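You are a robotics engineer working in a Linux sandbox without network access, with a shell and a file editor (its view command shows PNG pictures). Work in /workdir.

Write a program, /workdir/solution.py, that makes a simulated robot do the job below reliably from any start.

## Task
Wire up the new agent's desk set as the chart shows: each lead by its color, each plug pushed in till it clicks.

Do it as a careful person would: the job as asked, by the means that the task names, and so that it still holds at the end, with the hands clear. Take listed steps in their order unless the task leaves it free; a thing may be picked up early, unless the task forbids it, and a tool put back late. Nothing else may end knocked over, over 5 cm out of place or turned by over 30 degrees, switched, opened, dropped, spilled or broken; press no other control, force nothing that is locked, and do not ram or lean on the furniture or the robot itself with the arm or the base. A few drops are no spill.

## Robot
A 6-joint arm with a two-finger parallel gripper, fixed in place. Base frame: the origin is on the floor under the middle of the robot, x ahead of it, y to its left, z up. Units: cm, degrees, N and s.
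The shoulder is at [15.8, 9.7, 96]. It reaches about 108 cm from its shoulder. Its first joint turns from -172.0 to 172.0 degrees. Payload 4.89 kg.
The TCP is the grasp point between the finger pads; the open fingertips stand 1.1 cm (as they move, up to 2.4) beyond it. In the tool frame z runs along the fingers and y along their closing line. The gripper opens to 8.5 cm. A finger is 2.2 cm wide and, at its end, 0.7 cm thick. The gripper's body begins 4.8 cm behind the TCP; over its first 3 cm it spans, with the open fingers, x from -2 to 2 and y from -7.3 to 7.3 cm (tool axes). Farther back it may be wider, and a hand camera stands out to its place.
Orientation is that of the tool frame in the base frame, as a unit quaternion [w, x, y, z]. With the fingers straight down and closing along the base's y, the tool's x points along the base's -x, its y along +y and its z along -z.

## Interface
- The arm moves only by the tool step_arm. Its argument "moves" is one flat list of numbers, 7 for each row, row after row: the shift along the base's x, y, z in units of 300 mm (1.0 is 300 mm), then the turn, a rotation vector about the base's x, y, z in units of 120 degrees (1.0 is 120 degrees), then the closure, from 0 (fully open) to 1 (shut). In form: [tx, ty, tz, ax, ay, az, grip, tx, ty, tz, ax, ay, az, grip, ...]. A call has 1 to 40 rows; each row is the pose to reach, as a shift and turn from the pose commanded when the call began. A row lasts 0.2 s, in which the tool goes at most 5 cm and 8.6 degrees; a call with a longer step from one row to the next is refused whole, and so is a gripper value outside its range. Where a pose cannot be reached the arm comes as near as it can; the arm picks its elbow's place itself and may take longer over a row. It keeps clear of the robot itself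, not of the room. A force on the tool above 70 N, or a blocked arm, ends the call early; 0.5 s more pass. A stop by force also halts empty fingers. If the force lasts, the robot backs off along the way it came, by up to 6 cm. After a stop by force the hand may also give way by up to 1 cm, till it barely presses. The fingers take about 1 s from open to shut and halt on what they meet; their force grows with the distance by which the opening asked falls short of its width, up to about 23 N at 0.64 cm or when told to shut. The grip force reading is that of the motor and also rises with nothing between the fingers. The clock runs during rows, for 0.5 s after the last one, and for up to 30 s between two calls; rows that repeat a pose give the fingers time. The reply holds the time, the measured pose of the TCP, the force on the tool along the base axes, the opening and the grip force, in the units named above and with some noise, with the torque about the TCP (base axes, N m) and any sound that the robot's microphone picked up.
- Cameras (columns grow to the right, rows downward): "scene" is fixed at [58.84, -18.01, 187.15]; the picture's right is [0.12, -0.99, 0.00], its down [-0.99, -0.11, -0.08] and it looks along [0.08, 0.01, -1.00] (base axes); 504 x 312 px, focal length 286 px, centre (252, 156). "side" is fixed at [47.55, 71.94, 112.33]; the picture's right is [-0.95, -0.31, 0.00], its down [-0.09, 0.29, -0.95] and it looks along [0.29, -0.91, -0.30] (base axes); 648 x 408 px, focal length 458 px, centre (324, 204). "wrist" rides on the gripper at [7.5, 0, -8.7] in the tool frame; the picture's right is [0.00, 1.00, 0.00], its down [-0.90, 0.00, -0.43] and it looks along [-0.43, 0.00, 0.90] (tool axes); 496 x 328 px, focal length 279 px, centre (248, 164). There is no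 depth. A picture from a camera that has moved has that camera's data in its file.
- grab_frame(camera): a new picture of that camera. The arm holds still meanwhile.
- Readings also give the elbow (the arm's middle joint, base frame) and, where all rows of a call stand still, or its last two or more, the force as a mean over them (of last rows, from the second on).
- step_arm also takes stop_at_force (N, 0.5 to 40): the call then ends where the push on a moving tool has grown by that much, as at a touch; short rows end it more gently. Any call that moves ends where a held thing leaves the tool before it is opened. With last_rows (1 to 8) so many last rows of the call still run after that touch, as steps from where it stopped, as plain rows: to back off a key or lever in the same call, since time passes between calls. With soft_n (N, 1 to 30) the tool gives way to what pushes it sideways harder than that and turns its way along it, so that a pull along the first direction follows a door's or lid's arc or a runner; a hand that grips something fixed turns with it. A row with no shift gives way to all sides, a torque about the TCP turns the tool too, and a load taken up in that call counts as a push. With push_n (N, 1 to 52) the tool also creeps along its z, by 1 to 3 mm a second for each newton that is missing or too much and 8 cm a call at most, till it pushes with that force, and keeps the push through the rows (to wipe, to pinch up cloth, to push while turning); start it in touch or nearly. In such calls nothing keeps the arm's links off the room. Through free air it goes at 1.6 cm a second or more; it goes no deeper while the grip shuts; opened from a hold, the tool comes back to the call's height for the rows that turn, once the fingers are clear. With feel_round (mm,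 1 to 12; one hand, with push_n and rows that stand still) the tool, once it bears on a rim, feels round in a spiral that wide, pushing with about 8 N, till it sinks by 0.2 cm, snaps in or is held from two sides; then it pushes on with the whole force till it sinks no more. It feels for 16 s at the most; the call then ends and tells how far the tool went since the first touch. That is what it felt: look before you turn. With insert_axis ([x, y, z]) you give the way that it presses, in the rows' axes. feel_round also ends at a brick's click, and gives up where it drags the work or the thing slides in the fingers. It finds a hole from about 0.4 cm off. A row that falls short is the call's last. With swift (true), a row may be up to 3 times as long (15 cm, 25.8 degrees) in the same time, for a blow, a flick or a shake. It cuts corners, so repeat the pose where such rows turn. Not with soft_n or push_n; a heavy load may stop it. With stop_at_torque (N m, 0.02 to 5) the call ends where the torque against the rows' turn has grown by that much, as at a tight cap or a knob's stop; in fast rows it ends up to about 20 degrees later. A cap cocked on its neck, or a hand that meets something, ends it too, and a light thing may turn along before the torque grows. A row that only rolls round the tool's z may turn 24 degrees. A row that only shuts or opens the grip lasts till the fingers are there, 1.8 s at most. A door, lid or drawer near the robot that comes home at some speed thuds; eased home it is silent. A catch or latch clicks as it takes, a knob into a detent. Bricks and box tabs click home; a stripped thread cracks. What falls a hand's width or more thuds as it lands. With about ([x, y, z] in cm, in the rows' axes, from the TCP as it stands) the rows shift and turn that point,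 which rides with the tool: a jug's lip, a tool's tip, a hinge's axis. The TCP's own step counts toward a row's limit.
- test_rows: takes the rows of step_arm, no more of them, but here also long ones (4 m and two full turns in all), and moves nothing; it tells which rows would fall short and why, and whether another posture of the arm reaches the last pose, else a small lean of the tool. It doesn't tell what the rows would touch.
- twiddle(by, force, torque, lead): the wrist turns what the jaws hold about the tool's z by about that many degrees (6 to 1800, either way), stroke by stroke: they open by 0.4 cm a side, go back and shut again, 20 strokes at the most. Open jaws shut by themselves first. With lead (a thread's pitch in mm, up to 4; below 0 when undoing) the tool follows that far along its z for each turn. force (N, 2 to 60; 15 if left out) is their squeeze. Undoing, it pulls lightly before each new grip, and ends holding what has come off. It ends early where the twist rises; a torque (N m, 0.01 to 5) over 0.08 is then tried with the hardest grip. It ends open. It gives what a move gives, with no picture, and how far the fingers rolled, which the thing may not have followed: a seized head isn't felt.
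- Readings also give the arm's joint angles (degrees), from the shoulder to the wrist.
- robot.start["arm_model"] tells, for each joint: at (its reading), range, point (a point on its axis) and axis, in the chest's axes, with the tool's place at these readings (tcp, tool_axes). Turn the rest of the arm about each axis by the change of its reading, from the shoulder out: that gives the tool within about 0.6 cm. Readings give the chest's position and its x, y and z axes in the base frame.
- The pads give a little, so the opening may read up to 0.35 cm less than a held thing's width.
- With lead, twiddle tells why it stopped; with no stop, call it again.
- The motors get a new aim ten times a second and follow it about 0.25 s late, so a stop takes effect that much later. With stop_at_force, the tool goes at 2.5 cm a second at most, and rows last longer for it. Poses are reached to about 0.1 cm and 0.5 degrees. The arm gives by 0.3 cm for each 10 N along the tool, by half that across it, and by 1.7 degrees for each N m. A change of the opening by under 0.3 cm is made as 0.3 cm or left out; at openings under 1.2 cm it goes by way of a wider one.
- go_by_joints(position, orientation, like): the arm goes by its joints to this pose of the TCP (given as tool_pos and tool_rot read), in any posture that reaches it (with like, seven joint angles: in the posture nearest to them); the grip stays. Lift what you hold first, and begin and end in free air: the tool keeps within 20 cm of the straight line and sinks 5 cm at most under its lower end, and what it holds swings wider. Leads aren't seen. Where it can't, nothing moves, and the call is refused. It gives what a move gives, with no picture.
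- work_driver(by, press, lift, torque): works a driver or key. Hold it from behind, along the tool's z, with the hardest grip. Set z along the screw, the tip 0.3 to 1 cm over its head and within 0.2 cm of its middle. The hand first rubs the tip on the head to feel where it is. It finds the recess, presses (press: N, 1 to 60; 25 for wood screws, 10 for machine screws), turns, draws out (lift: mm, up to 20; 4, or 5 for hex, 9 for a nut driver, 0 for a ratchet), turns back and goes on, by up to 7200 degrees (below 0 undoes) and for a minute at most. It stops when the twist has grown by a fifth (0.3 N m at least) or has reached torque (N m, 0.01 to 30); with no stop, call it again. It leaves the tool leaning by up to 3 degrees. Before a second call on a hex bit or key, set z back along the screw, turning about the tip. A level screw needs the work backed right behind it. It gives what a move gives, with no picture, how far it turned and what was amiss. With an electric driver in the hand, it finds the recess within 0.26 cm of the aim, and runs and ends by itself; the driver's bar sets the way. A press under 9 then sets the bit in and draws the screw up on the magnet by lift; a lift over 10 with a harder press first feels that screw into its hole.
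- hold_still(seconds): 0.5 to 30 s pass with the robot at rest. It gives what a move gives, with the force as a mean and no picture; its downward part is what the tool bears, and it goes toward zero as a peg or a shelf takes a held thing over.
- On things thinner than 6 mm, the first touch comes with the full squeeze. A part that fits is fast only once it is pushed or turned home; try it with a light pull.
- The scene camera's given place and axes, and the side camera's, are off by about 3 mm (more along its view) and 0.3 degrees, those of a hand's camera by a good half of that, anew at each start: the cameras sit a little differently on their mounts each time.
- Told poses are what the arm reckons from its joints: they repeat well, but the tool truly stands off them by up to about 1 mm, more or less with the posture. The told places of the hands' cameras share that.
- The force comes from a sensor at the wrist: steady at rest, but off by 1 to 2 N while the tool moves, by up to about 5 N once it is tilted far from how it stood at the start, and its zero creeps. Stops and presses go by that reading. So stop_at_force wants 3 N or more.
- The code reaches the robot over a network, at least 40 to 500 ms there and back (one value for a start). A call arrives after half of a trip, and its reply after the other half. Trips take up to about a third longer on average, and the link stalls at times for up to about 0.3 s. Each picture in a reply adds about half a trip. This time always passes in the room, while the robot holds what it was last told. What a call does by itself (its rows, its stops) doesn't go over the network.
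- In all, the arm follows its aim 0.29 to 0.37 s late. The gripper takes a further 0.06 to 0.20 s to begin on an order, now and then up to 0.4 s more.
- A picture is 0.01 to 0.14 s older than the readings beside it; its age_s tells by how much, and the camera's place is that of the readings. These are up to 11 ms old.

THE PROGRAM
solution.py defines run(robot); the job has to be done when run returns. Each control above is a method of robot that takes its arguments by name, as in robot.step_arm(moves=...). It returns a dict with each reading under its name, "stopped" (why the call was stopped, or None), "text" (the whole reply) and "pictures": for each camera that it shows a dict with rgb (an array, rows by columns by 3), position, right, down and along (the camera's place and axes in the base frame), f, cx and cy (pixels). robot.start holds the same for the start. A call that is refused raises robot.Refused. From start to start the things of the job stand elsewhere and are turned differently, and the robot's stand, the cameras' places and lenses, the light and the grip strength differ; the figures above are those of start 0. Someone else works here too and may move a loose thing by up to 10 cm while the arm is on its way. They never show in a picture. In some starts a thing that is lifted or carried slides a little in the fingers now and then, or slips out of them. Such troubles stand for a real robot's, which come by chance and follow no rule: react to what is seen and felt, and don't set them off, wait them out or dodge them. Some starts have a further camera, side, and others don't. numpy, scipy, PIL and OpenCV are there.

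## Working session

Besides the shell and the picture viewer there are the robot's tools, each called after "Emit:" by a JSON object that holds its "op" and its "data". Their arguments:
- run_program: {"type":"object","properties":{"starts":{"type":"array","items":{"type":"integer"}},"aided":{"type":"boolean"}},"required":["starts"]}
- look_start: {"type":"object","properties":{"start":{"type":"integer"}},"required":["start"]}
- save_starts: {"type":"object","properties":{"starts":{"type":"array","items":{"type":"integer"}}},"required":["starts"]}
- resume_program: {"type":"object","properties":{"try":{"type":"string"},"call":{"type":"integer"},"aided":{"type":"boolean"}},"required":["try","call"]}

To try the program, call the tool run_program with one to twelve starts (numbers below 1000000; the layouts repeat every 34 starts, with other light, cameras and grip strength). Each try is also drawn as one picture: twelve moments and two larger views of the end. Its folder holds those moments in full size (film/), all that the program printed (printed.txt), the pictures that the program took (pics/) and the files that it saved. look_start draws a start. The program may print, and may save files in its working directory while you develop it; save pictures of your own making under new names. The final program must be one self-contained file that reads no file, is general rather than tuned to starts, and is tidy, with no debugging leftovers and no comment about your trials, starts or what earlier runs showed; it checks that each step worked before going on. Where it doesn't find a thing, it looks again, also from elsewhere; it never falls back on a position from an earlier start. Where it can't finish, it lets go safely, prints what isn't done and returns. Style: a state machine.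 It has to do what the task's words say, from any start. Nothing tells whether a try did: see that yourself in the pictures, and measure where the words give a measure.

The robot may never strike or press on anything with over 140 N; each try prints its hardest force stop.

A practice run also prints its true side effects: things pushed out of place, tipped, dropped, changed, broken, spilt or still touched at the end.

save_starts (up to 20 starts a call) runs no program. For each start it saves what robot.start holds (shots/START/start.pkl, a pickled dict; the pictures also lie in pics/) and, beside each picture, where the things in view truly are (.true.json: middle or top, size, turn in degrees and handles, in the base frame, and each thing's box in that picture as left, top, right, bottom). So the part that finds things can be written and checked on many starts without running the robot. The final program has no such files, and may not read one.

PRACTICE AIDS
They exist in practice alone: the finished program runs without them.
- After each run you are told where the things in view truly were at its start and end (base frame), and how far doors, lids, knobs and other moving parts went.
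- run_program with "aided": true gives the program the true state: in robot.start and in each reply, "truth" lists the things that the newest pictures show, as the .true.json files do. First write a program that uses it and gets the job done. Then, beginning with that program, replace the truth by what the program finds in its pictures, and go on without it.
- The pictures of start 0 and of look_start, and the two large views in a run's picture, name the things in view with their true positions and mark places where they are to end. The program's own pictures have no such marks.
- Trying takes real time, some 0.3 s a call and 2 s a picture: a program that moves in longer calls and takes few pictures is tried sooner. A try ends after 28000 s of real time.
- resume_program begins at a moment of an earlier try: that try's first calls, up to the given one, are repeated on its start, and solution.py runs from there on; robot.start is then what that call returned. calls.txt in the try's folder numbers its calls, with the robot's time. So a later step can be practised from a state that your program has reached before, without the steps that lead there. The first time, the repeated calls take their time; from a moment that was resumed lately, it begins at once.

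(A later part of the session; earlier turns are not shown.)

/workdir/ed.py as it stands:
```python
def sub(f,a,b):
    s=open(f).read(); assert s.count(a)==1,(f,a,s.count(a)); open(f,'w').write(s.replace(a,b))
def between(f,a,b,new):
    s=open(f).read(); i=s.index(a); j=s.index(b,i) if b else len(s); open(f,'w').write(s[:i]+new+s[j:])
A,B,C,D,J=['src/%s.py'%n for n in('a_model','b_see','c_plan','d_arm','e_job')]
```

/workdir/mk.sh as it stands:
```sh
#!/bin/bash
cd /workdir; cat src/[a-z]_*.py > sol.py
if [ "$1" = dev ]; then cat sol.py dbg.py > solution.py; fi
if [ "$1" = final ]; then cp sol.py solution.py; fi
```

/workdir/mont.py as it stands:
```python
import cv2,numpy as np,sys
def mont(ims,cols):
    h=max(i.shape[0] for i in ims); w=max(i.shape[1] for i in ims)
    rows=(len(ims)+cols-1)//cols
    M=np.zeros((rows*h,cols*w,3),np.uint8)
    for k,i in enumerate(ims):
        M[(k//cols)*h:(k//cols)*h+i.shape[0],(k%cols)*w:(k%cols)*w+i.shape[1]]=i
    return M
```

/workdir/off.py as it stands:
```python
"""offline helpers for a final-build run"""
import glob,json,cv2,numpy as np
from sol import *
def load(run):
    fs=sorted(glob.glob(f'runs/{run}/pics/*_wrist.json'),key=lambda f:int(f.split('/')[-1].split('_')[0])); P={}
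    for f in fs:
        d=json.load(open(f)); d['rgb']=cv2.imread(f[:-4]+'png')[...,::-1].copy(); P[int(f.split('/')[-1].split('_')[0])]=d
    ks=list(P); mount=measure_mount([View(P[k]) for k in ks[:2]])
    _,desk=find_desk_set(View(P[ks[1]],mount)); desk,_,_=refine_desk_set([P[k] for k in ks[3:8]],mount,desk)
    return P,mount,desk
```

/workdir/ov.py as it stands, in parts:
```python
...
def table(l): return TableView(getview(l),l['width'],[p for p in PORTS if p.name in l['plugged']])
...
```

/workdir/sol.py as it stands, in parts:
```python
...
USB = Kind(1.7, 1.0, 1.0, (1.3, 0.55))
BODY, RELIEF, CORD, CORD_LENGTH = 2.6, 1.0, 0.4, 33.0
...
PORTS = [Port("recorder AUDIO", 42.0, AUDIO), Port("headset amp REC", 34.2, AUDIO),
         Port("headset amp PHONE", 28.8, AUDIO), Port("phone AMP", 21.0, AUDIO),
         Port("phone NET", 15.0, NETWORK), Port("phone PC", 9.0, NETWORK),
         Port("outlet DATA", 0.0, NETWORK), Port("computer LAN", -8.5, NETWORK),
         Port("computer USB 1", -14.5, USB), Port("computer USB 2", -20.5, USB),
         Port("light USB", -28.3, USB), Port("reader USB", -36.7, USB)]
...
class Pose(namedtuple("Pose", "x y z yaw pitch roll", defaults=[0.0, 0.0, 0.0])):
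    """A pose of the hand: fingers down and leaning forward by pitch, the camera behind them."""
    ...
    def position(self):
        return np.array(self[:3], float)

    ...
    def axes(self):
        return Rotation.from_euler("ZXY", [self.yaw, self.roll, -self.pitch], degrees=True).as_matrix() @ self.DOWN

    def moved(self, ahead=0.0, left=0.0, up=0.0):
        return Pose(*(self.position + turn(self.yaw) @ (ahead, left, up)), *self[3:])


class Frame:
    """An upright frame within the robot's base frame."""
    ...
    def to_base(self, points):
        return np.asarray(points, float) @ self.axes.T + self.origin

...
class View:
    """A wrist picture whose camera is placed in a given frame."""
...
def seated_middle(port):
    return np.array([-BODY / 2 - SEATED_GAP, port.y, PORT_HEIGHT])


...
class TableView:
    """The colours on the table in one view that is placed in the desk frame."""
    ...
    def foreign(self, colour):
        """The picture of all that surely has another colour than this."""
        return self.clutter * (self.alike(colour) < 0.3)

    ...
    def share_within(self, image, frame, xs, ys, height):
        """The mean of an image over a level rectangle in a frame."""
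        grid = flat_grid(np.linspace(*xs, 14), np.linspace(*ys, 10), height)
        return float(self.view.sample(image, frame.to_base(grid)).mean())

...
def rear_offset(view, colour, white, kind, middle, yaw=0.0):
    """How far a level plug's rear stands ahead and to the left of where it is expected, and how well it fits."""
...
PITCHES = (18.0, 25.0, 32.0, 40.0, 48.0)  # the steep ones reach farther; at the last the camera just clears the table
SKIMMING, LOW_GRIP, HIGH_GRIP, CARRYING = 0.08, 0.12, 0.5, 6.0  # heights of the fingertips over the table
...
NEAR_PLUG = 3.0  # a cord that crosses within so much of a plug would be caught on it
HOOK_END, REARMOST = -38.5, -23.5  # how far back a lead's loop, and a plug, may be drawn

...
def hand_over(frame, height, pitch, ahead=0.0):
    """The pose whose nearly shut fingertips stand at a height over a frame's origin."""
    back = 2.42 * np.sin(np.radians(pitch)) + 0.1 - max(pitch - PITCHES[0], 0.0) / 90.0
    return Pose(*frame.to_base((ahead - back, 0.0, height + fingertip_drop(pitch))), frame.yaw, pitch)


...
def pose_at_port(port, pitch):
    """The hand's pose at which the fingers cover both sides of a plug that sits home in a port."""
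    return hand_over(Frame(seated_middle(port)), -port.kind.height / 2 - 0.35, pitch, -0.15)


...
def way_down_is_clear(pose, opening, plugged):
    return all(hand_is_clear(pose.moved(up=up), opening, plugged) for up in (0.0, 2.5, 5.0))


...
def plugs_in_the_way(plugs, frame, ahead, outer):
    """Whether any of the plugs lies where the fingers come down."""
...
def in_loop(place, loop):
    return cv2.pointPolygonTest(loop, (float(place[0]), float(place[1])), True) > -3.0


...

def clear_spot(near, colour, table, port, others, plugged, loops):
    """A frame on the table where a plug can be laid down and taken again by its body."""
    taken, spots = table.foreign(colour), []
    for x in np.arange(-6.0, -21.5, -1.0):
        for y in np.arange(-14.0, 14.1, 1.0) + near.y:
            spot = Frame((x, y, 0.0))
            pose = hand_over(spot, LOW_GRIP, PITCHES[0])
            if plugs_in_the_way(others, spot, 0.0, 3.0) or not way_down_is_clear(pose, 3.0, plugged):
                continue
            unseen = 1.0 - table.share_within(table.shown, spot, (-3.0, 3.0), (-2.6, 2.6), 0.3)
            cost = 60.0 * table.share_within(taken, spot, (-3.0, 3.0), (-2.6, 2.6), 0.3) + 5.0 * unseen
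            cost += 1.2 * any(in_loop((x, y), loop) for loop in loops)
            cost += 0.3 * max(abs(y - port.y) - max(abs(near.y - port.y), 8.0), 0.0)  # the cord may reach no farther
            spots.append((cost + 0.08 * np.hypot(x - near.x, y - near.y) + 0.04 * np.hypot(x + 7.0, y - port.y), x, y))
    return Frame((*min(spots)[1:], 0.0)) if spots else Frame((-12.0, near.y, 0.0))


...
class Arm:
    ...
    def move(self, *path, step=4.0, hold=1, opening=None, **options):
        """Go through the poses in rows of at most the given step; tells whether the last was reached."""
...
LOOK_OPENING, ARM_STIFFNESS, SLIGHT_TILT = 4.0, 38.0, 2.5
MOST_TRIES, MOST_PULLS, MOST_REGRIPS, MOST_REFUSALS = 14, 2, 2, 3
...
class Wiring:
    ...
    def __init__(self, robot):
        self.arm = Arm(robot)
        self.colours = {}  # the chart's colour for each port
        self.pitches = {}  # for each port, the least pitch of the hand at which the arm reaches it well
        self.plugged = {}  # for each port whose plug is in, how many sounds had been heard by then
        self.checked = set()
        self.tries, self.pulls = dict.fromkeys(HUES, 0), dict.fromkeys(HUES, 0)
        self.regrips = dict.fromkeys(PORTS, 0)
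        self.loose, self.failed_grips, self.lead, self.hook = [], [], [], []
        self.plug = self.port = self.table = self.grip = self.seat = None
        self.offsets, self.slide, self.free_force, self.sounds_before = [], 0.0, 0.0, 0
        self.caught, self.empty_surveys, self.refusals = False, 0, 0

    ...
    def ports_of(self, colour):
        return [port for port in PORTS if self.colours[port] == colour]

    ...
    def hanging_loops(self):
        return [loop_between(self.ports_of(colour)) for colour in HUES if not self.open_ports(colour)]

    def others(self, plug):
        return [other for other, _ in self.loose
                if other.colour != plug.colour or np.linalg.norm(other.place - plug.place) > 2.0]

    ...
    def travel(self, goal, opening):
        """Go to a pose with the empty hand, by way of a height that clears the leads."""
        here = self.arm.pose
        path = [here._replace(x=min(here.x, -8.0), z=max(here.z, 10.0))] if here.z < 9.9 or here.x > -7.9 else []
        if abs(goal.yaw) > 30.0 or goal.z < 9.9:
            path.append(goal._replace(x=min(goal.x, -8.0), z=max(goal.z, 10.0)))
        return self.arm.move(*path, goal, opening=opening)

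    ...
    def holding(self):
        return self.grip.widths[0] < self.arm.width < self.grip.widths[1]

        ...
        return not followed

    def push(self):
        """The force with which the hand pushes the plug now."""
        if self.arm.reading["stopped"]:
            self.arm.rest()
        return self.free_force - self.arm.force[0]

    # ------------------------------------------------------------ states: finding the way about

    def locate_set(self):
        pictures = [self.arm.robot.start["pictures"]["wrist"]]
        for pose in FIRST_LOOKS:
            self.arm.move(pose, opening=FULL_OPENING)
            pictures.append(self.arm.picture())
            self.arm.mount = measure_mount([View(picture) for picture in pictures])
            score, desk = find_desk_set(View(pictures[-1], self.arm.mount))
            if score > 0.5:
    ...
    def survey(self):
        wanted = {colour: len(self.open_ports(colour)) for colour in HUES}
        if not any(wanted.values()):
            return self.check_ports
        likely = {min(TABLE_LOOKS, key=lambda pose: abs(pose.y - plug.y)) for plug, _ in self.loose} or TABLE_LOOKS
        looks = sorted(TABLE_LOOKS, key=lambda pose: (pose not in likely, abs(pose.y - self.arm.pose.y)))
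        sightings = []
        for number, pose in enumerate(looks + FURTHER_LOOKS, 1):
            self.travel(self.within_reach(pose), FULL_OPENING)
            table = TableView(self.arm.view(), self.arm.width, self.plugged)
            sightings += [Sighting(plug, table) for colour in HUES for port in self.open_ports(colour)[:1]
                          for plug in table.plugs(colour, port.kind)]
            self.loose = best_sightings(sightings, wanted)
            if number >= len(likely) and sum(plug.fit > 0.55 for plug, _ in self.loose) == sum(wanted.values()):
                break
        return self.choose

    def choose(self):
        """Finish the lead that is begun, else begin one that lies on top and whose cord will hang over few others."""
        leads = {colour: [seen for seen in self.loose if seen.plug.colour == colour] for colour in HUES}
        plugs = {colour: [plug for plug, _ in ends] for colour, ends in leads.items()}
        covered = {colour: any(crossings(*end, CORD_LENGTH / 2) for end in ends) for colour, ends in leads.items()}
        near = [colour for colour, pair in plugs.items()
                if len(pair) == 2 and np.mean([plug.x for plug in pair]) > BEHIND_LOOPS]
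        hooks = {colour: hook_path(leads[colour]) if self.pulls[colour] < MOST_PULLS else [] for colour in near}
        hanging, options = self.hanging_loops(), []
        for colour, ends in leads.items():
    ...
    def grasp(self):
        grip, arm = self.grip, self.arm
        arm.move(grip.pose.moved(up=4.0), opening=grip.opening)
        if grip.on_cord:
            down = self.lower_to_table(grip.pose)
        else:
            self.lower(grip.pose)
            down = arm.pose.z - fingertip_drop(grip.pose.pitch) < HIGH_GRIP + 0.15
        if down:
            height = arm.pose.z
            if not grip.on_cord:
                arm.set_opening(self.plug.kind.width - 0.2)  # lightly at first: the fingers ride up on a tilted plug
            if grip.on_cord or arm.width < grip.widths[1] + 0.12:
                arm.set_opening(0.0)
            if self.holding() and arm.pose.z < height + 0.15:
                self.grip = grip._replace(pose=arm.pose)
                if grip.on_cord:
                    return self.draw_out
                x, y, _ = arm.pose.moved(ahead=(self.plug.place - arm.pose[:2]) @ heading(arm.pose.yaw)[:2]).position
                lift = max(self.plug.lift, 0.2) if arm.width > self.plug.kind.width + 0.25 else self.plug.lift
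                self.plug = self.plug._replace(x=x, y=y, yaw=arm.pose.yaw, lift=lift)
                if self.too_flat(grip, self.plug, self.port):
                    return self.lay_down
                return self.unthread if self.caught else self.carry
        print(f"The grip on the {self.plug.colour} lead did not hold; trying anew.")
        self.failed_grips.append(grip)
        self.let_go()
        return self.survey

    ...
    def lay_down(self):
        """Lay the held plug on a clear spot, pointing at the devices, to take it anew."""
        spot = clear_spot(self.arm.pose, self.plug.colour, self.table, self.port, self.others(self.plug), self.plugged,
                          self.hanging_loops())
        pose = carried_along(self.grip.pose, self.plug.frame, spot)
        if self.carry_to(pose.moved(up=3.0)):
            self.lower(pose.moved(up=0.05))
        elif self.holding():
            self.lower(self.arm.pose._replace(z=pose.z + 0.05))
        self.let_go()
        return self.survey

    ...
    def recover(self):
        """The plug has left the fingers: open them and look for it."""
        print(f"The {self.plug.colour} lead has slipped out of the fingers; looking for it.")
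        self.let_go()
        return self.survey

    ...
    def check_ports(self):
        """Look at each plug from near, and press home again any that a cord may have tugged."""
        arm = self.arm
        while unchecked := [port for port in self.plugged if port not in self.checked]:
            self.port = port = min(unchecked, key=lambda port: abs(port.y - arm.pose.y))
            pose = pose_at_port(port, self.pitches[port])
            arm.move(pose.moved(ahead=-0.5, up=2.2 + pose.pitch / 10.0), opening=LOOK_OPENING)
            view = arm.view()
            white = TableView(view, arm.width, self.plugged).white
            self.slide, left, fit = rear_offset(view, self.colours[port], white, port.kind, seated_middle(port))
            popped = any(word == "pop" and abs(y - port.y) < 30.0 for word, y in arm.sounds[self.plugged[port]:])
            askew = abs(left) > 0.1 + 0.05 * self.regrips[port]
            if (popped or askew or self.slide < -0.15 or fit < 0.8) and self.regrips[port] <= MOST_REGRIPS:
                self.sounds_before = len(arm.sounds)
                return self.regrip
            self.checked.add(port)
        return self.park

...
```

```bash
cd /workdir; awk 'NR>=522 && NR<=781 {d=$2-t; if($4=="step_arm") printf "%d:%.1f ",$1,d; else if($4=="grab_frame") printf "| "} {t=$2}' runs/042_start323973/calls.txt
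```

```text
523:2.9 | 526:2.2 | 529:2.1 | 531:2.1 534:1.4 535:2.1 536:2.6 537:2.3 538:2.2 539:9.9 | 541:1.9 542:1.4 543:3.4 544:3.1 545:1.2 546:2.6 547:1.5 549:2.5 | 552:2.6 | 555:3.4 | 558:2.0 | 561:2.4 | 563:2.3 566:1.4 567:2.1 568:2.7 569:2.2 570:2.2 571:11.7 | 573:1.8 574:3.6 575:2.1 576:1.4 577:2.6 578:1.4 579:2.1 580:1.2 581:2.3 582:1.6 583:2.4 584:2.9 585:1.4 586:2.6 587:1.3 588:2.6 589:1.4 591:2.4 | 594:2.8 | 597:2.6 | 600:2.0 | 603:2.4 | 605:2.0 607:1.6 608:2.3 609:1.9 610:2.3 611:1.4 613:2.5 | 616:2.8 | 619:2.6 | 622:2.1 | 625:2.5 | 627:2.0 630:1.4 631:2.1 632:2.6 633:2.5 634:1.5 635:2.2 636:1.4 638:2.6 | 641:2.8 | 644:2.8 | 647:2.1 | 650:2.5 | 652:2.1 655:1.4 656:2.2 657:2.6 658:2.0 659:2.1 660:9.2 | 662:1.8 663:3.5 664:2.8 665:1.2 666:2.5 667:1.4 669:2.8 | 672:2.8 673:3.1 674:2.4 675:1.2 676:10.5 677:1.6 679:3.3 | 682:3.8 | 685:2.1 | 687:2.0 690:1.4 691:2.1 692:2.7 693:2.2 694:2.0 696:6.3 697:19.4 698:26.2 699:10.4 | 701:1.8 702:3.6 703:3.1 704:1.4 705:2.4 706:1.2 707:2.5 708:1.4 710:2.7 | 713:5.2 | 716:2.1 | 718:2.0 721:1.4 722:2.1 723:2.6 724:2.2 725:2.1 726:10.8 727:2.8 | 729:1.9 730:3.4 731:3.3 732:1.2 733:2.6 734:1.5 735:2.0 | 737:2.4 738:2.9 739:2.4 740:2.4 741:1.4 742:2.5 743:1.4 744:2.1 745:1.4 746:1.4 | 748:2.0 | 750:2.0 | 752:2.1 | 754:2.0 | 756:2.4 757:3.0 758:2.5 759:2.4 760:1.4 761:2.6 762:1.4 763:2.2 764:1.5 765:1.4 | 767:2.3 | 769:2.2 | 771:2.0 | 773:2.1 | 775:2.1 | 777:2.2 | 779:5.6 | 781:4.6 
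```

Emit:
{"op": "resume_program", "data": {"try": "042_start323973", "call": 592}}

```text
start 323973: the program ran to its end; ended at 1104 s after 0 calls; force stops 0; side effects: none; picture: runs/046_start323973/film.png
truly, at the start (base frame, cm): red lead middle [61.6, 1.3, 74.4]; red plug middle [73.7, 3.8, 74.5], turned -92.0 degrees; red plug middle [71.9, -2.0, 74.5], turned -91.0 degrees; green lead middle [50.8, 8.8, 74.3]; green plug middle [62.4, 8.7, 74.5], turned -105.0 degrees; green plug middle [60.8, 3.0, 74.6], turned -108.0 degrees; blue lead middle [62.0, -19.8, 74.3]; blue plug middle [73.3, -22.5, 74.6], turned -119.0 degrees; blue plug middle [70.4, -27.8, 74.6], turned -119.0 degrees; yellow lead middle [57.1, -4.9, 74.4]; yellow plug middle [67.8, -5.8, 74.7], turned -115.0 degrees; yellow plug middle [67.3, -11.7, 74.6], turned -112.0 degrees; purple lead middle [60.6, -57.0, 74.3]; purple plug middle [68.1, -48.4, 74.5], turned -56.0 degrees; purple plug middle [71.4, -53.3, 74.5], turned -56.0 degrees; orange lead middle [54.8, -42.5, 74.3]
truly, at the end (base frame, cm): red lead middle [55.8, -8.9, 74.7]; red plug middle [55.1, 3.2, 74.5], turned -10.0 degrees; red plug middle [65.4, -5.2, 74.8], turned -86.0 degrees; green lead middle [64.3, 4.5, 75.7]; green plug middle [75.3, 8.3, 77.3], turned -90.0 degrees; green plug middle [75.3, 0.5, 77.3], turned -90.0 degrees; blue lead middle [64.7, -13.6, 75.7]; blue plug middle [75.3, -5.5, 77.3], turned -89.0 degrees; blue plug middle [75.3, -20.5, 77.3], turned -90.0 degrees; yellow lead middle [60.3, -22.1, 75.1]; yellow plug middle [62.4, -8.3, 74.6], turned -57.0 degrees; yellow plug middle [75.3, -29.0, 77.3], turned -92.0 degrees; purple lead middle [64.6,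 -42.0, 75.9]; purple plug middle [75.1, -35.0, 77.3], turned -90.0 degrees; purple plug middle [75.1, -48.8, 77.3], turned -90.0 degrees; orange lead middle [64.8, -49.1, 75.8]
{'time_s': 1104.1, 'stopped': None, 'tool_pos': [57.63, 9.47, 98.16], 'force': [1.6, 0.3, 0.1]}
```

```bash
cd /workdir && cat > solution.py <<'E'
def run(robot):
    print(robot.start.get("text"))
    robot.grab_frame(camera="wrist")
E
```

```text
(no output)
```

Emit:
{"op": "resume_program", "data": {"try": "042_start323973", "call": 634}}

```text
start 323973: the program ran to its end; ended at 1165 s after 1 calls; force stops 1, the hardest at 70 N; side effects: ds yellow plug a is still touched; ds blue lead is still touched; picture: runs/047_start323973/film.png
truly, at the start (base frame, cm): red lead middle [61.6, 1.3, 74.4]; red plug middle [73.7, 3.8, 74.5], turned -92.0 degrees; red plug middle [71.9, -2.0, 74.5], turned -91.0 degrees; green lead middle [50.8, 8.8, 74.3]; green plug middle [62.4, 8.7, 74.5], turned -105.0 degrees; green plug middle [60.8, 3.0, 74.6], turned -108.0 degrees; blue lead middle [62.0, -19.8, 74.3]; blue plug middle [73.3, -22.5, 74.6], turned -119.0 degrees; blue plug middle [70.4, -27.8, 74.6], turned -119.0 degrees; yellow lead middle [57.1, -4.9, 74.4]; yellow plug middle [67.8, -5.8, 74.7], turned -115.0 degrees; yellow plug middle [67.3, -11.7, 74.6], turned -112.0 degrees; purple lead middle [60.6, -57.0, 74.3]; purple plug middle [68.1, -48.4, 74.5], turned -56.0 degrees; purple plug middle [71.4, -53.3, 74.5], turned -56.0 degrees; orange lead middle [54.8, -42.5, 74.3]
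truly, at the end (base frame, cm): red lead middle [56.1, -8.7, 74.6]; red plug middle [55.1, 3.2, 74.5], turned -11.0 degrees; red plug middle [65.7, -4.5, 74.8], turned -84.0 degrees; green lead middle [64.3, 4.5, 75.7]; green plug middle [75.3, 8.3, 77.3], turned -90.0 degrees; green plug middle [75.3, 0.5, 77.3], turned -90.0 degrees; blue lead middle [64.7, -13.0, 75.9]; blue plug middle [75.3, -5.5, 77.3], turned -91.0 degrees; blue plug middle [75.3, -20.5, 77.3], turned -90.0 degrees; yellow lead middle [60.7, -21.6, 75.0]; yellow plug middle [64.2, -9.2, 74.7], turned -74.0 degrees; yellow plug middle [75.3, -29.0, 77.3], turned -92.0 degrees; purple lead middle [64.6, -42.0, 75.9]; purple plug middle [75.1, -35.0, 77.3], turned -90.0 degrees; purple plug middle [75.1, -48.8, 77.3], turned -90.0 degrees; orange lead middle [64.8, -49.1, 75.8]
time_s: 1164.4
tool_pos: [61.68, -9.09, 77.62]
tool_rot: [0.152, -0.276, 0.948, 0.039]
force: [1.4, -0.9, 6.3]
mean force: [0.38, 0.91, 3.89]
torque: [-0.13, 0.2, 0.03]
grip_width: 0.32
grasp_force: 4.1
joint angles: [-30.0, 28.5, 0.0, 122.6, 160.3, 74.3, -61.1]
elbow: [23.91, -9.48, 133.41]
joints allow a turn about the tool's z of: [230.0, -110.0]
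chest position: [0.01, 0.02, 95.99]
chest axes: [[1.0, 0.0, 0.0001], [0.0, 1.0, -0.0001], [-0.0001, 0.0001, 1.0]]
stops so far: 1, the hardest at 70 N
stopped in row 1: the force on the tool passed its limit at 70 N (the readings are from after the stop); the commanded pose is now the measured one
```

```bash
cd /workdir && cat > solution.py <<'E'
def run(robot):
    print({k: robot.start.get(k) for k in ("tool_pos", "force", "mean force", "torque", "grip_width", "grasp_force", "stopped")})
    robot.grab_frame(camera="wrist")
E
```

```text
(no output)
```

Emit:
{"op": "resume_program", "data": {"try": "042_start323973", "call": 633}}

```text
start 323973: the program ran to its end; ended at 1164 s after 1 calls; force stops 0; side effects: ds yellow plug a is still touched; ds blue lead is still touched; picture: runs/048_start323973/film.png
truly, at the start (base frame, cm): red lead middle [61.6, 1.3, 74.4]; red plug middle [73.7, 3.8, 74.5], turned -92.0 degrees; red plug middle [71.9, -2.0, 74.5], turned -91.0 degrees; green lead middle [50.8, 8.8, 74.3]; green plug middle [62.4, 8.7, 74.5], turned -105.0 degrees; green plug middle [60.8, 3.0, 74.6], turned -108.0 degrees; blue lead middle [62.0, -19.8, 74.3]; blue plug middle [73.3, -22.5, 74.6], turned -119.0 degrees; blue plug middle [70.4, -27.8, 74.6], turned -119.0 degrees; yellow lead middle [57.1, -4.9, 74.4]; yellow plug middle [67.8, -5.8, 74.7], turned -115.0 degrees; yellow plug middle [67.3, -11.7, 74.6], turned -112.0 degrees; purple lead middle [60.6, -57.0, 74.3]; purple plug middle [68.1, -48.4, 74.5], turned -56.0 degrees; purple plug middle [71.4, -53.3, 74.5], turned -56.0 degrees; orange lead middle [54.8, -42.5, 74.3]
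truly, at the end (base frame, cm): red lead middle [55.8, -8.9, 74.7]; red plug middle [55.1, 3.2, 74.5], turned -11.0 degrees; red plug middle [65.4, -5.2, 74.8], turned -86.0 degrees; green lead middle [64.3, 4.5, 75.7]; green plug middle [75.3, 8.3, 77.3], turned -90.0 degrees; green plug middle [75.3, 0.5, 77.3], turned -90.0 degrees; blue lead middle [64.7, -13.5, 75.7]; blue plug middle [75.3, -5.5, 77.3], turned -89.0 degrees; blue plug middle [75.3, -20.5, 77.3], turned -90.0 degrees; yellow lead middle [60.3, -22.1, 75.1]; yellow plug middle [62.4, -8.3, 74.7], turned -58.0 degrees; yellow plug middle [75.3, -29.0, 77.3], turned -92.0 degrees; purple lead middle [64.6, -42.0, 75.9]; purple plug middle [75.1, -35.0, 77.3], turned -90.0 degrees; purple plug middle [75.1, -48.8, 77.3], turned -90.0 degrees; orange lead middle [64.8, -49.1, 75.8]
{'tool_pos': [61.61, -8.99, 77.19], 'force': [1.8, 0.4, 0.6], 'mean force': [1.75, 0.33, 0.84], 'torque': [-0.04, 0.22, 0.09], 'grip_width': 1.63, 'grasp_force': 9.5, 'stopped': None}
```

```bash
cd /workdir && python - <<'E'
import glob,cv2,numpy as np
fs=['runs/042_start323973/pics/677_wrist.png']+[sorted(glob.glob(f'runs/{r}_start323973/pics/*_wrist.png'))[-1] for r in ('048','047')]
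cv2.imwrite('v/a.png',np.hstack([(255*(cv2.imread(f)[::-1,::-1][60:300,100:400]/255)**.7).astype(np.uint8) for f in fs]))
E
grep -h "fingers [01]\.[0-9] at" runs/033_*/printed.txt runs/028_*/printed.txt | grep -v "fingers 0.0" | awk '{print $2,$10}' | sort | uniq -c | awk '{printf "%s:%s x%s  ",$2,$3,$1}'
```

```text
0.9:1.06 x4  0.9:1.08 x28  0.9:1.09 x10  0.9:1.10 x8  0.9:1.11 x4  0.9:1.12 x40  0.9:1.13 x2  1.3:1.47 x14  1.3:1.48 x32  1.3:1.49 x2  1.3:1.50 x7  1.3:1.51 x5  1.3:1.52 x34  1.3:1.53 x4  1.3:1.54 x1  1.5:1.66 x1  1.5:1.67 x26  1.5:1.68 x20  1.5:1.71 x10  1.5:1.72 x30  1.5:1.73 x10  
```

View /workdir/v/a.png

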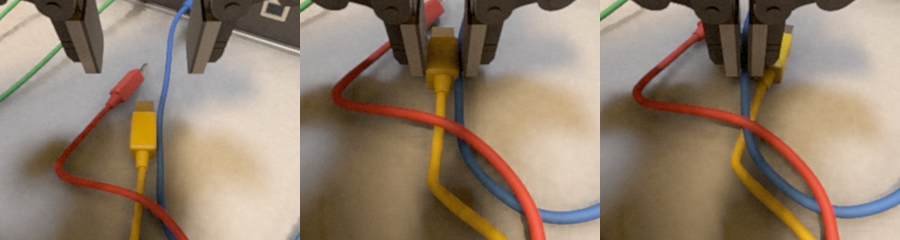

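```bash
cd /workdir && python - <<'E'
from ed import *
sub(J,"if grip.on_cord or arm.width < grip.widths[1] + 0.12:","if grip.on_cord or self.holding():")
sub(J,"# lightly at first: the fingers ride up on a tilted plug","# lightly at first: a bad grip jams under a hard squeeze")
from off import *
from mont import mont
ims=[]
for run,a,b in (('042_start214134',183,262),('042_start889160',341,400)):
    P,m,desk=load(run); ks=[k for k in P if a<=k<=b and (View(P[k],m,desk).position[1]<-8)]; print(ks)
    ks=[k for k in ks if View(P[k],m,desk).position[2]>25 or abs(View(P[k],m,desk).position[2]-14.2)<.4][:5]
    for k in ks+[ks[-1]]*(5-len(ks)):
        im=cv2.resize(P[k]['rgb'][::-1,::-1,::-1],(300,198),interpolation=cv2.INTER_AREA); cv2.putText(im,str(k),(3,192),0,.6,(255,255,255),2); ims.append(im)
cv2.imwrite('v/a.png',mont(ims,5))
E
```

```text
[192, 202, 205, 223, 233, 236, 247]
[350, 356, 360, 377, 383, 386, 397]
```

View /workdir/v/a.png

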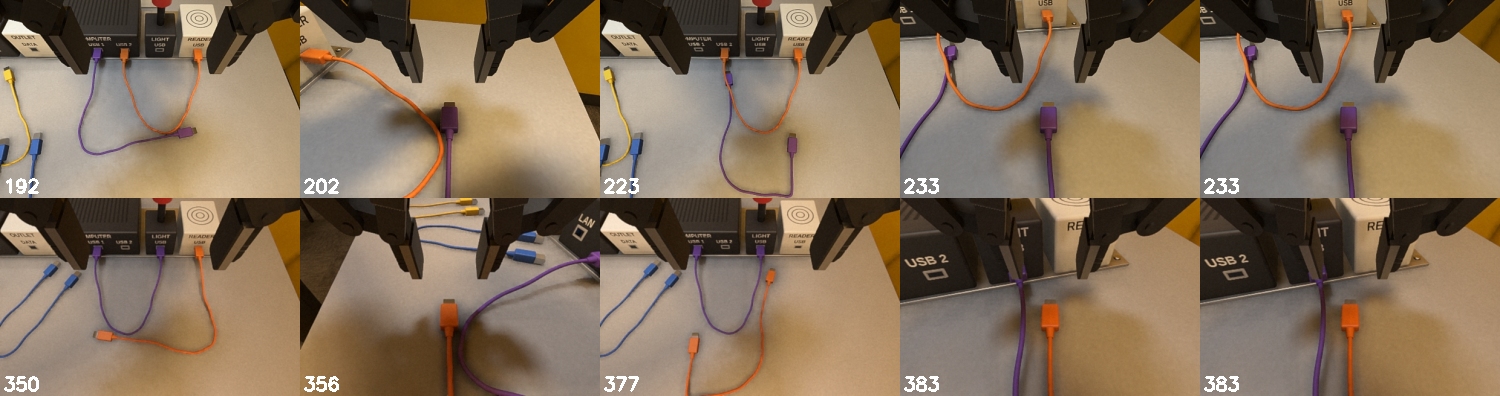

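```bash
cd /workdir && python - <<'E'
from ed import *
between(C,"def clear_spot(",None,'''def lack_of_cord(spot, behind, port):
    """By how much a cord from a port is too short to lay its other plug on a spot, held so far behind its middle."""
    held = max(behind, BODY / 2 + RELIEF)
    way = np.linalg.norm(spot.to_base((-held, 0.0, 0.0)) - (-BODY - RELIEF, port.y, 0.0))
    return max(way + held + U_TURN - CORD_LENGTH, 0.0)


def clear_spot(near, colour, table, port, others, plugged, loops, tether):
    """A frame on the table where a plug can be laid down and taken again by its body; tether adds a spot's cost."""
    taken, spots = table.foreign(colour), []
    for x in np.arange(-6.0, -21.5, -1.0):
        for y in np.arange(-16.0, 16.1, 1.0) + near.y:
            spot = Frame((x, y, 0.0))
            pose = hand_over(spot, LOW_GRIP, PITCHES[0])
            if plugs_in_the_way(others, spot, 0.0, 3.0) or not way_down_is_clear(pose, 3.0, plugged):
                continue
            unseen = 1.0 - table.share_within(table.shown, spot, (-3.0, 3.0), (-2.6, 2.6), 0.3)
            cost = 60.0 * table.share_within(taken, spot, (-3.0, 3.0), (-2.6, 2.6), 0.3) + 5.0 * unseen
            cost += 1.2 * any(in_loop((x, y), loop) for loop in loops) + tether(spot)
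            cost += 0.3 * max(abs(y - port.y) - max(abs(near.y - port.y), 8.0), 0.0)
            spots.append((cost + 0.08 * np.hypot(x - near.x, y - near.y) + 0.04 * np.hypot(x + 7.0, y - port.y), x, y))
    return Frame((*min(spots)[1:], 0.0)) if spots else Frame((-12.0, near.y, 0.0))
''')
sub(C,'''HOOK_END, REARMOST =''','''U_TURN = 4.5  # the length of cord that it takes to turn back behind a held plug
HOOK_END, REARMOST =''')
sub(J,'''        spot = clear_spot(self.arm.pose, self.plug.colour, self.table, self.port, self.others(self.plug), self.plugged,
                          self.hanging_loops())
''','''        behind = np.linalg.norm(self.grip.pose[:2] - self.plug.place)
        anchors = [port for port in self.ports_of(self.plug.colour) if port in self.plugged]
        spot = clear_spot(self.arm.pose, self.plug.colour, self.table, self.port, self.others(self.plug), self.plugged,
                          self.hanging_loops(), lambda spot: sum(lack_of_cord(spot, behind, port) for port in anchors))
''')
sub(J,'''    # ------------------------------------------------------------ states: finding the way about
''','''    def popped_near(self, port, since=0):
        """Whether a plug was heard to come free near a port after its own plug went in."""
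        sounds = self.arm.sounds[max(self.plugged[port], since):]
        return any(word == "pop" and abs(y - port.y) < 30.0 for word, y in sounds)

    def look_at_port(self, port):
        """How far the plug in a port stands ahead and to the left of its seat, and how well it fits there."""
        pose = pose_at_port(port, self.pitches[port])
        self.arm.move(pose.moved(ahead=-0.5, up=2.2 + pose.pitch / 10.0), opening=LOOK_OPENING)
        view = self.arm.view()
        white = TableView(view, self.arm.width, self.plugged).white
        return rear_offset(view, self.colours[port], white, port.kind, seated_middle(port))

    # ------------------------------------------------------------ states: finding the way about
''')
sub(J,'''            return self.check_ports
        likely =''','''            return self.check_ports
        if any(self.popped_near(port, self.sounds_followed) for port in self.plugged):
            return self.follow_pop
        likely =''')
sub(J,'''    def choose(self):
''','''    def follow_pop(self):
        """A plug was heard to come free: see which ports have lost theirs."""
        ports = [port for port in PORTS if port in self.plugged and self.popped_near(port, self.sounds_followed)]
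        self.sounds_followed = len(self.arm.sounds)
        self.travel(Pose(-8.0, ports[0].y, 10.0, 0.0, self.pitches[ports[0]]), LOOK_OPENING)
        for port in ports:
            if self.look_at_port(port)[0] > 0.6:  # deeper than a plug can go: nothing is there
                print(f"The plug has come out of the {port.name} port; looking for it.")
                del self.plugged[port]
        return self.survey

    def choose(self):
''')
sub(J,'''            pose = pose_at_port(port, self.pitches[port])
            arm.move(pose.moved(ahead=-0.5, up=2.2 + pose.pitch / 10.0), opening=LOOK_OPENING)
            view = arm.view()
            white = TableView(view, arm.width, self.plugged).white
            self.slide, left, fit = rear_offset(view, self.colours[port], white, port.kind, seated_middle(port))
            popped = any(word == "pop" and abs(y - port.y) < 30.0 for word, y in arm.sounds[self.plugged[port]:])
            askew = abs(left) > 0.1 + 0.05 * self.regrips[port]
            if (popped or askew or self.slide < -0.15 or fit < 0.8) and self.regrips[port] <= MOST_REGRIPS:
''','''            self.slide, left, fit = self.look_at_port(port)
            askew = abs(left) > 0.1 + 0.05 * self.regrips[port]
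            doubtful = self.popped_near(port) or askew or self.slide < -0.15 or fit < 0.8
            if doubtful and self.regrips[port] <= MOST_REGRIPS:
''')
sub(J,"self.caught, self.empty_surveys, self.refusals = False, 0, 0","self.caught, self.empty_surveys, self.refusals, self.sounds_followed = False, 0, 0, 0")
sub(J,'''"""The plug has left the fingers: open them and look for it."""
        print(f"The {self.plug.colour} lead has slipped out of the fingers; looking for it.")''','''"""The plug isn't in the fingers: open them and look for it."""
        print(f"The {self.plug.colour} lead is not in the fingers; looking for it.")''')
E
./mk.sh; awk 'length>120' sol.py; python - <<'E'
# what does rear_offset say of empty ports?
from off import *
for run in ('042_start214134','042_start889160','035_start424560'):
    P,m,desk=load(run)
    for k,p in P.items():
        v=View(p,m,desk)
        port=min(PORTS,key=lambda q:abs(q.y-v.position[1]))
        if k>400 and 14<v.position[2]<17 and abs(port.y-v.position[1])<.4 and abs(v.axes[0,0])<.02 and v.position[0]>-15 and port.kind is USB:
            w=TableView(v,4.0,()).white; c='purple' if port.name in('computer USB 1','light USB') else 'orange'
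            print(run[4:],k,port.name,np.round(rear_offset(v,c,w,port.kind,seated_middle(port)),2),'other colour',np.round(rear_offset(v,'green',w,port.kind,seated_middle(port)),2))
E
```

```text
start214134 748 computer USB 1 [ 1.2  -0.8   0.76] other colour [ 1.2  -0.8   0.76]
start214134 810 computer USB 1 [0.12 0.04 0.96] other colour [ 1.2  -0.8   0.76]
start214134 828 computer USB 2 [-0.08 -0.12  0.95] other colour [ 1.2  -0.8   0.76]
start214134 838 computer USB 2 [-0.08 -0.04  0.95] other colour [ 1.2  -0.8   0.76]
start214134 840 light USB [0.08 0.   0.97] other colour [ 1.2  -0.8   0.76]
start214134 842 reader USB [ 0.04 -0.04  0.96] other colour [ 1.2  -0.8   0.76]
start214134 853 reader USB [ 0.12 -0.04  0.96] other colour [ 1.2  -0.8   0.76]
start889160 542 computer USB 1 [0.08 0.   0.97] other colour [ 1.2  -0.8   0.76]
start889160 553 computer USB 1 [0.08 0.   0.97] other colour [1.2  0.8  0.76]
start889160 555 computer USB 2 [0.04 0.   0.95] other colour [1.2  0.8  0.76]
start889160 557 light USB [-0.44 -0.04  0.96] other colour [1.2  0.8  0.76]
start889160 567 light USB [-0.08  0.    0.96] other colour [ 1.2  -0.8   0.76]
start889160 611 light USB [-0.08  0.    0.96] other colour [ 1.2  -0.8   0.76]
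start889160 613 computer USB 2 [0.04 0.   0.95] other colour [1.2  0.8  0.76]
start889160 615 computer USB 1 [0.08 0.   0.96] other colour [1.2  0.8  0.76]
start424560 559 computer USB 1 [1.2  0.8  0.76] other colour [1.2  0.8  0.76]
start424560 599 computer USB 1 [-0.4   0.    0.86] other colour [ 1.2  -0.8   0.76]
start424560 611 computer USB 1 [-0.36 -0.04  0.87] other colour [1.2  0.8  0.76]
start424560 622 computer USB 1 [-0.32  0.    0.87] other colour [ 1.2  -0.8   0.76]
start424560 633 computer USB 1 [-0.28 -0.04  0.87] other colour [ 1.2  -0.8   0.76]
start424560 635 computer USB 2 [ 0.12 -0.08  0.94] other colour [1.2  0.8  0.76]
start424560 646 computer USB 2 [ 0.12 -0.04  0.94] other colour [ 1.2  -0.8   0.76]
start424560 648 light USB [0.12 0.   0.97] other colour [ 1.2  -0.8   0.76]
start424560 650 reader USB [ 0.12 -0.04  0.96] other colour [1.2  0.8  0.76]
start424560 660 reader USB [ 0.12 -0.04  0.96] other colour [1.2  0.8  0.76]
```

```bash
cd /workdir && ls && cat mk.sh && cat rf.py && wc -l src/*.py && diff -r src_041 src
```

```text
base.py
carry.pkl
carry_old.pkl
cl.py
colstat.py
dbg.py
ed.py
endv.py
final_016.py
final_031.py
final_035.py
final_041.py
geo.py
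good_009.py
ir.py
lg.sh
mk.sh
mont.py
off.py
orv.py
ov.py
pics
pm.py
pn.py
pp.py
prof.pkl
prof_020.pkl
prof_old.pkl
pull_test.py
pv.py
pw.py
r2.py
r3.py
r4.py
raw.sh
reach.py
rf.py
rs.py
runs
shots
sol.py
solution.py
src
src_008
src_009
src_010
src_013
src_015
src_018
src_026
src_027
src_030
src_033
src_035
src_041
start0
t1.py
t10.py
t11.py
t12.py
t13.py
t14.py
t15.py
t16.py
t17.py
t18.py
t19.py
t2.py
t20.py
t21.py
t3.py
t4.py
t5.py
t6.py
t7.py
t8.py
t9.py
up.py
v
#!/bin/bash
cd /workdir; cat src/[a-z]_*.py > sol.py
if [ "$1" = dev ]; then cat sol.py dbg.py > solution.py; fi
if [ "$1" = final ]; then cp sol.py solution.py; fi
"""rf.py RUN pic# plugged-indices : dev build that resumes a final-build run at that picture"""
import sys,os
from off import *
P,m,desk=load(sys.argv[1]); n=list(P).index(int(sys.argv[2]))
os.system('./mk.sh dev'); s=open('solution.py').read()
open('solution.py','w').write(s.replace('_RESUME=None','_RESUME='+repr(dict(frame=(desk.origin.tolist(),float(desk.yaw)),mount=m.tolist(),plugged=[PORTS[int(i)].name for i in sys.argv[3:]]))))
os.system(f"grep grab_frame runs/{sys.argv[1]}/calls.txt | sed -n {n}p | cut -c1-100")
  290 src/a_model.py
  368 src/b_see.py
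  220 src/c_plan.py
   77 src/d_arm.py
  571 src/e_job.py
 1526 total
diff -r src_041/c_plan.py src/c_plan.py
8a9
> U_TURN = 4.5  # the length of cord that it takes to turn back behind a held plug
198,199c199,207
< def clear_spot(near, colour, table, port, others, plugged, loops):
<     """A frame on the table where a plug can be laid down and taken again by its body."""
---
> def lack_of_cord(spot, behind, port):
>     """By how much a cord from a port is too short to lay its other plug on a spot, held so far behind its middle."""
>     held = max(behind, BODY / 2 + RELIEF)
>     way = np.linalg.norm(spot.to_base((-held, 0.0, 0.0)) - (-BODY - RELIEF, port.y, 0.0))
>     return max(way + held + U_TURN - CORD_LENGTH, 0.0)
> 
> 
> def clear_spot(near, colour, table, port, others, plugged, loops, tether):
>     """A frame on the table where a plug can be laid down and taken again by its body; tether adds a spot's cost."""
202c210
<         for y in np.arange(-14.0, 14.1, 1.0) + near.y:
---
>         for y in np.arange(-16.0, 16.1, 1.0) + near.y:
209,210c217,218
<             cost += 1.2 * any(in_loop((x, y), loop) for loop in loops)
<             cost += 0.3 * max(abs(y - port.y) - max(abs(near.y - port.y), 8.0), 0.0)  # the cord may reach no farther
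---
>             cost += 1.2 * any(in_loop((x, y), loop) for loop in loops) + tether(spot)
>             cost += 0.3 * max(abs(y - port.y) - max(abs(near.y - port.y), 8.0), 0.0)
diff -r src_041/e_job.py src/e_job.py
47c47
<         self.caught, self.empty_surveys, self.refusals = False, 0, 0
---
>         self.caught, self.empty_surveys, self.refusals, self.sounds_followed = False, 0, 0, 0
178a179,191
>     def popped_near(self, port, since=0):
>         """Whether a plug was heard to come free near a port after its own plug went in."""
>         sounds = self.arm.sounds[max(self.plugged[port], since):]
>         return any(word == "pop" and abs(y - port.y) < 30.0 for word, y in sounds)
> 
>     def look_at_port(self, port):
>         """How far the plug in a port stands ahead and to the left of its seat, and how well it fits there."""
>         pose = pose_at_port(port, self.pitches[port])
>         self.arm.move(pose.moved(ahead=-0.5, up=2.2 + pose.pitch / 10.0), opening=LOOK_OPENING)
>         view = self.arm.view()
>         white = TableView(view, self.arm.width, self.plugged).white
>         return rear_offset(view, self.colours[port], white, port.kind, seated_middle(port))
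> 
221a235,236
>         if any(self.popped_near(port, self.sounds_followed) for port in self.plugged):
>             return self.follow_pop
234a250,260
>     def follow_pop(self):
>         """A plug was heard to come free: see which ports have lost theirs."""
>         ports = [port for port in PORTS if port in self.plugged and self.popped_near(port, self.sounds_followed)]
>         self.sounds_followed = len(self.arm.sounds)
>         self.travel(Pose(-8.0, ports[0].y, 10.0, 0.0, self.pitches[ports[0]]), LOOK_OPENING)
>         for port in ports:
>             if self.look_at_port(port)[0] > 0.6:  # deeper than a plug can go: nothing is there
>                 print(f"The plug has come out of the {port.name} port; looking for it.")
>                 del self.plugged[port]
>         return self.survey
> 
346,347c372,373
<                 arm.set_opening(self.plug.kind.width - 0.2)  # lightly at first: the fingers ride up on a tilted plug
<             if grip.on_cord or arm.width < grip.widths[1] + 0.12:
---
>                 arm.set_opening(self.plug.kind.width - 0.2)  # lightly at first: a bad grip jams under a hard squeeze
>             if grip.on_cord or self.holding():
479a506,507
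>         behind = np.linalg.norm(self.grip.pose[:2] - self.plug.place)
>         anchors = [port for port in self.ports_of(self.plug.colour) if port in self.plugged]
481c509
<                           self.hanging_loops())
---
>                           self.hanging_loops(), lambda spot: sum(lack_of_cord(spot, behind, port) for port in anchors))
500,501c528,529
<         """The plug has left the fingers: open them and look for it."""
<         print(f"The {self.plug.colour} lead has slipped out of the fingers; looking for it.")
---
>         """The plug isn't in the fingers: open them and look for it."""
>         print(f"The {self.plug.colour} lead is not in the fingers; looking for it.")
520,525c548
<             pose = pose_at_port(port, self.pitches[port])
<             arm.move(pose.moved(ahead=-0.5, up=2.2 + pose.pitch / 10.0), opening=LOOK_OPENING)
<             view = arm.view()
<             white = TableView(view, arm.width, self.plugged).white
<             self.slide, left, fit = rear_offset(view, self.colours[port], white, port.kind, seated_middle(port))
<             popped = any(word == "pop" and abs(y - port.y) < 30.0 for word, y in arm.sounds[self.plugged[port]:])
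---
>             self.slide, left, fit = self.look_at_port(port)
527c550,551
<             if (popped or askew or self.slide < -0.15 or fit < 0.8) and self.regrips[port] <= MOST_REGRIPS:
---
>             doubtful = self.popped_near(port) or askew or self.slide < -0.15 or fit < 0.8
>             if doubtful and self.regrips[port] <= MOST_REGRIPS:
```

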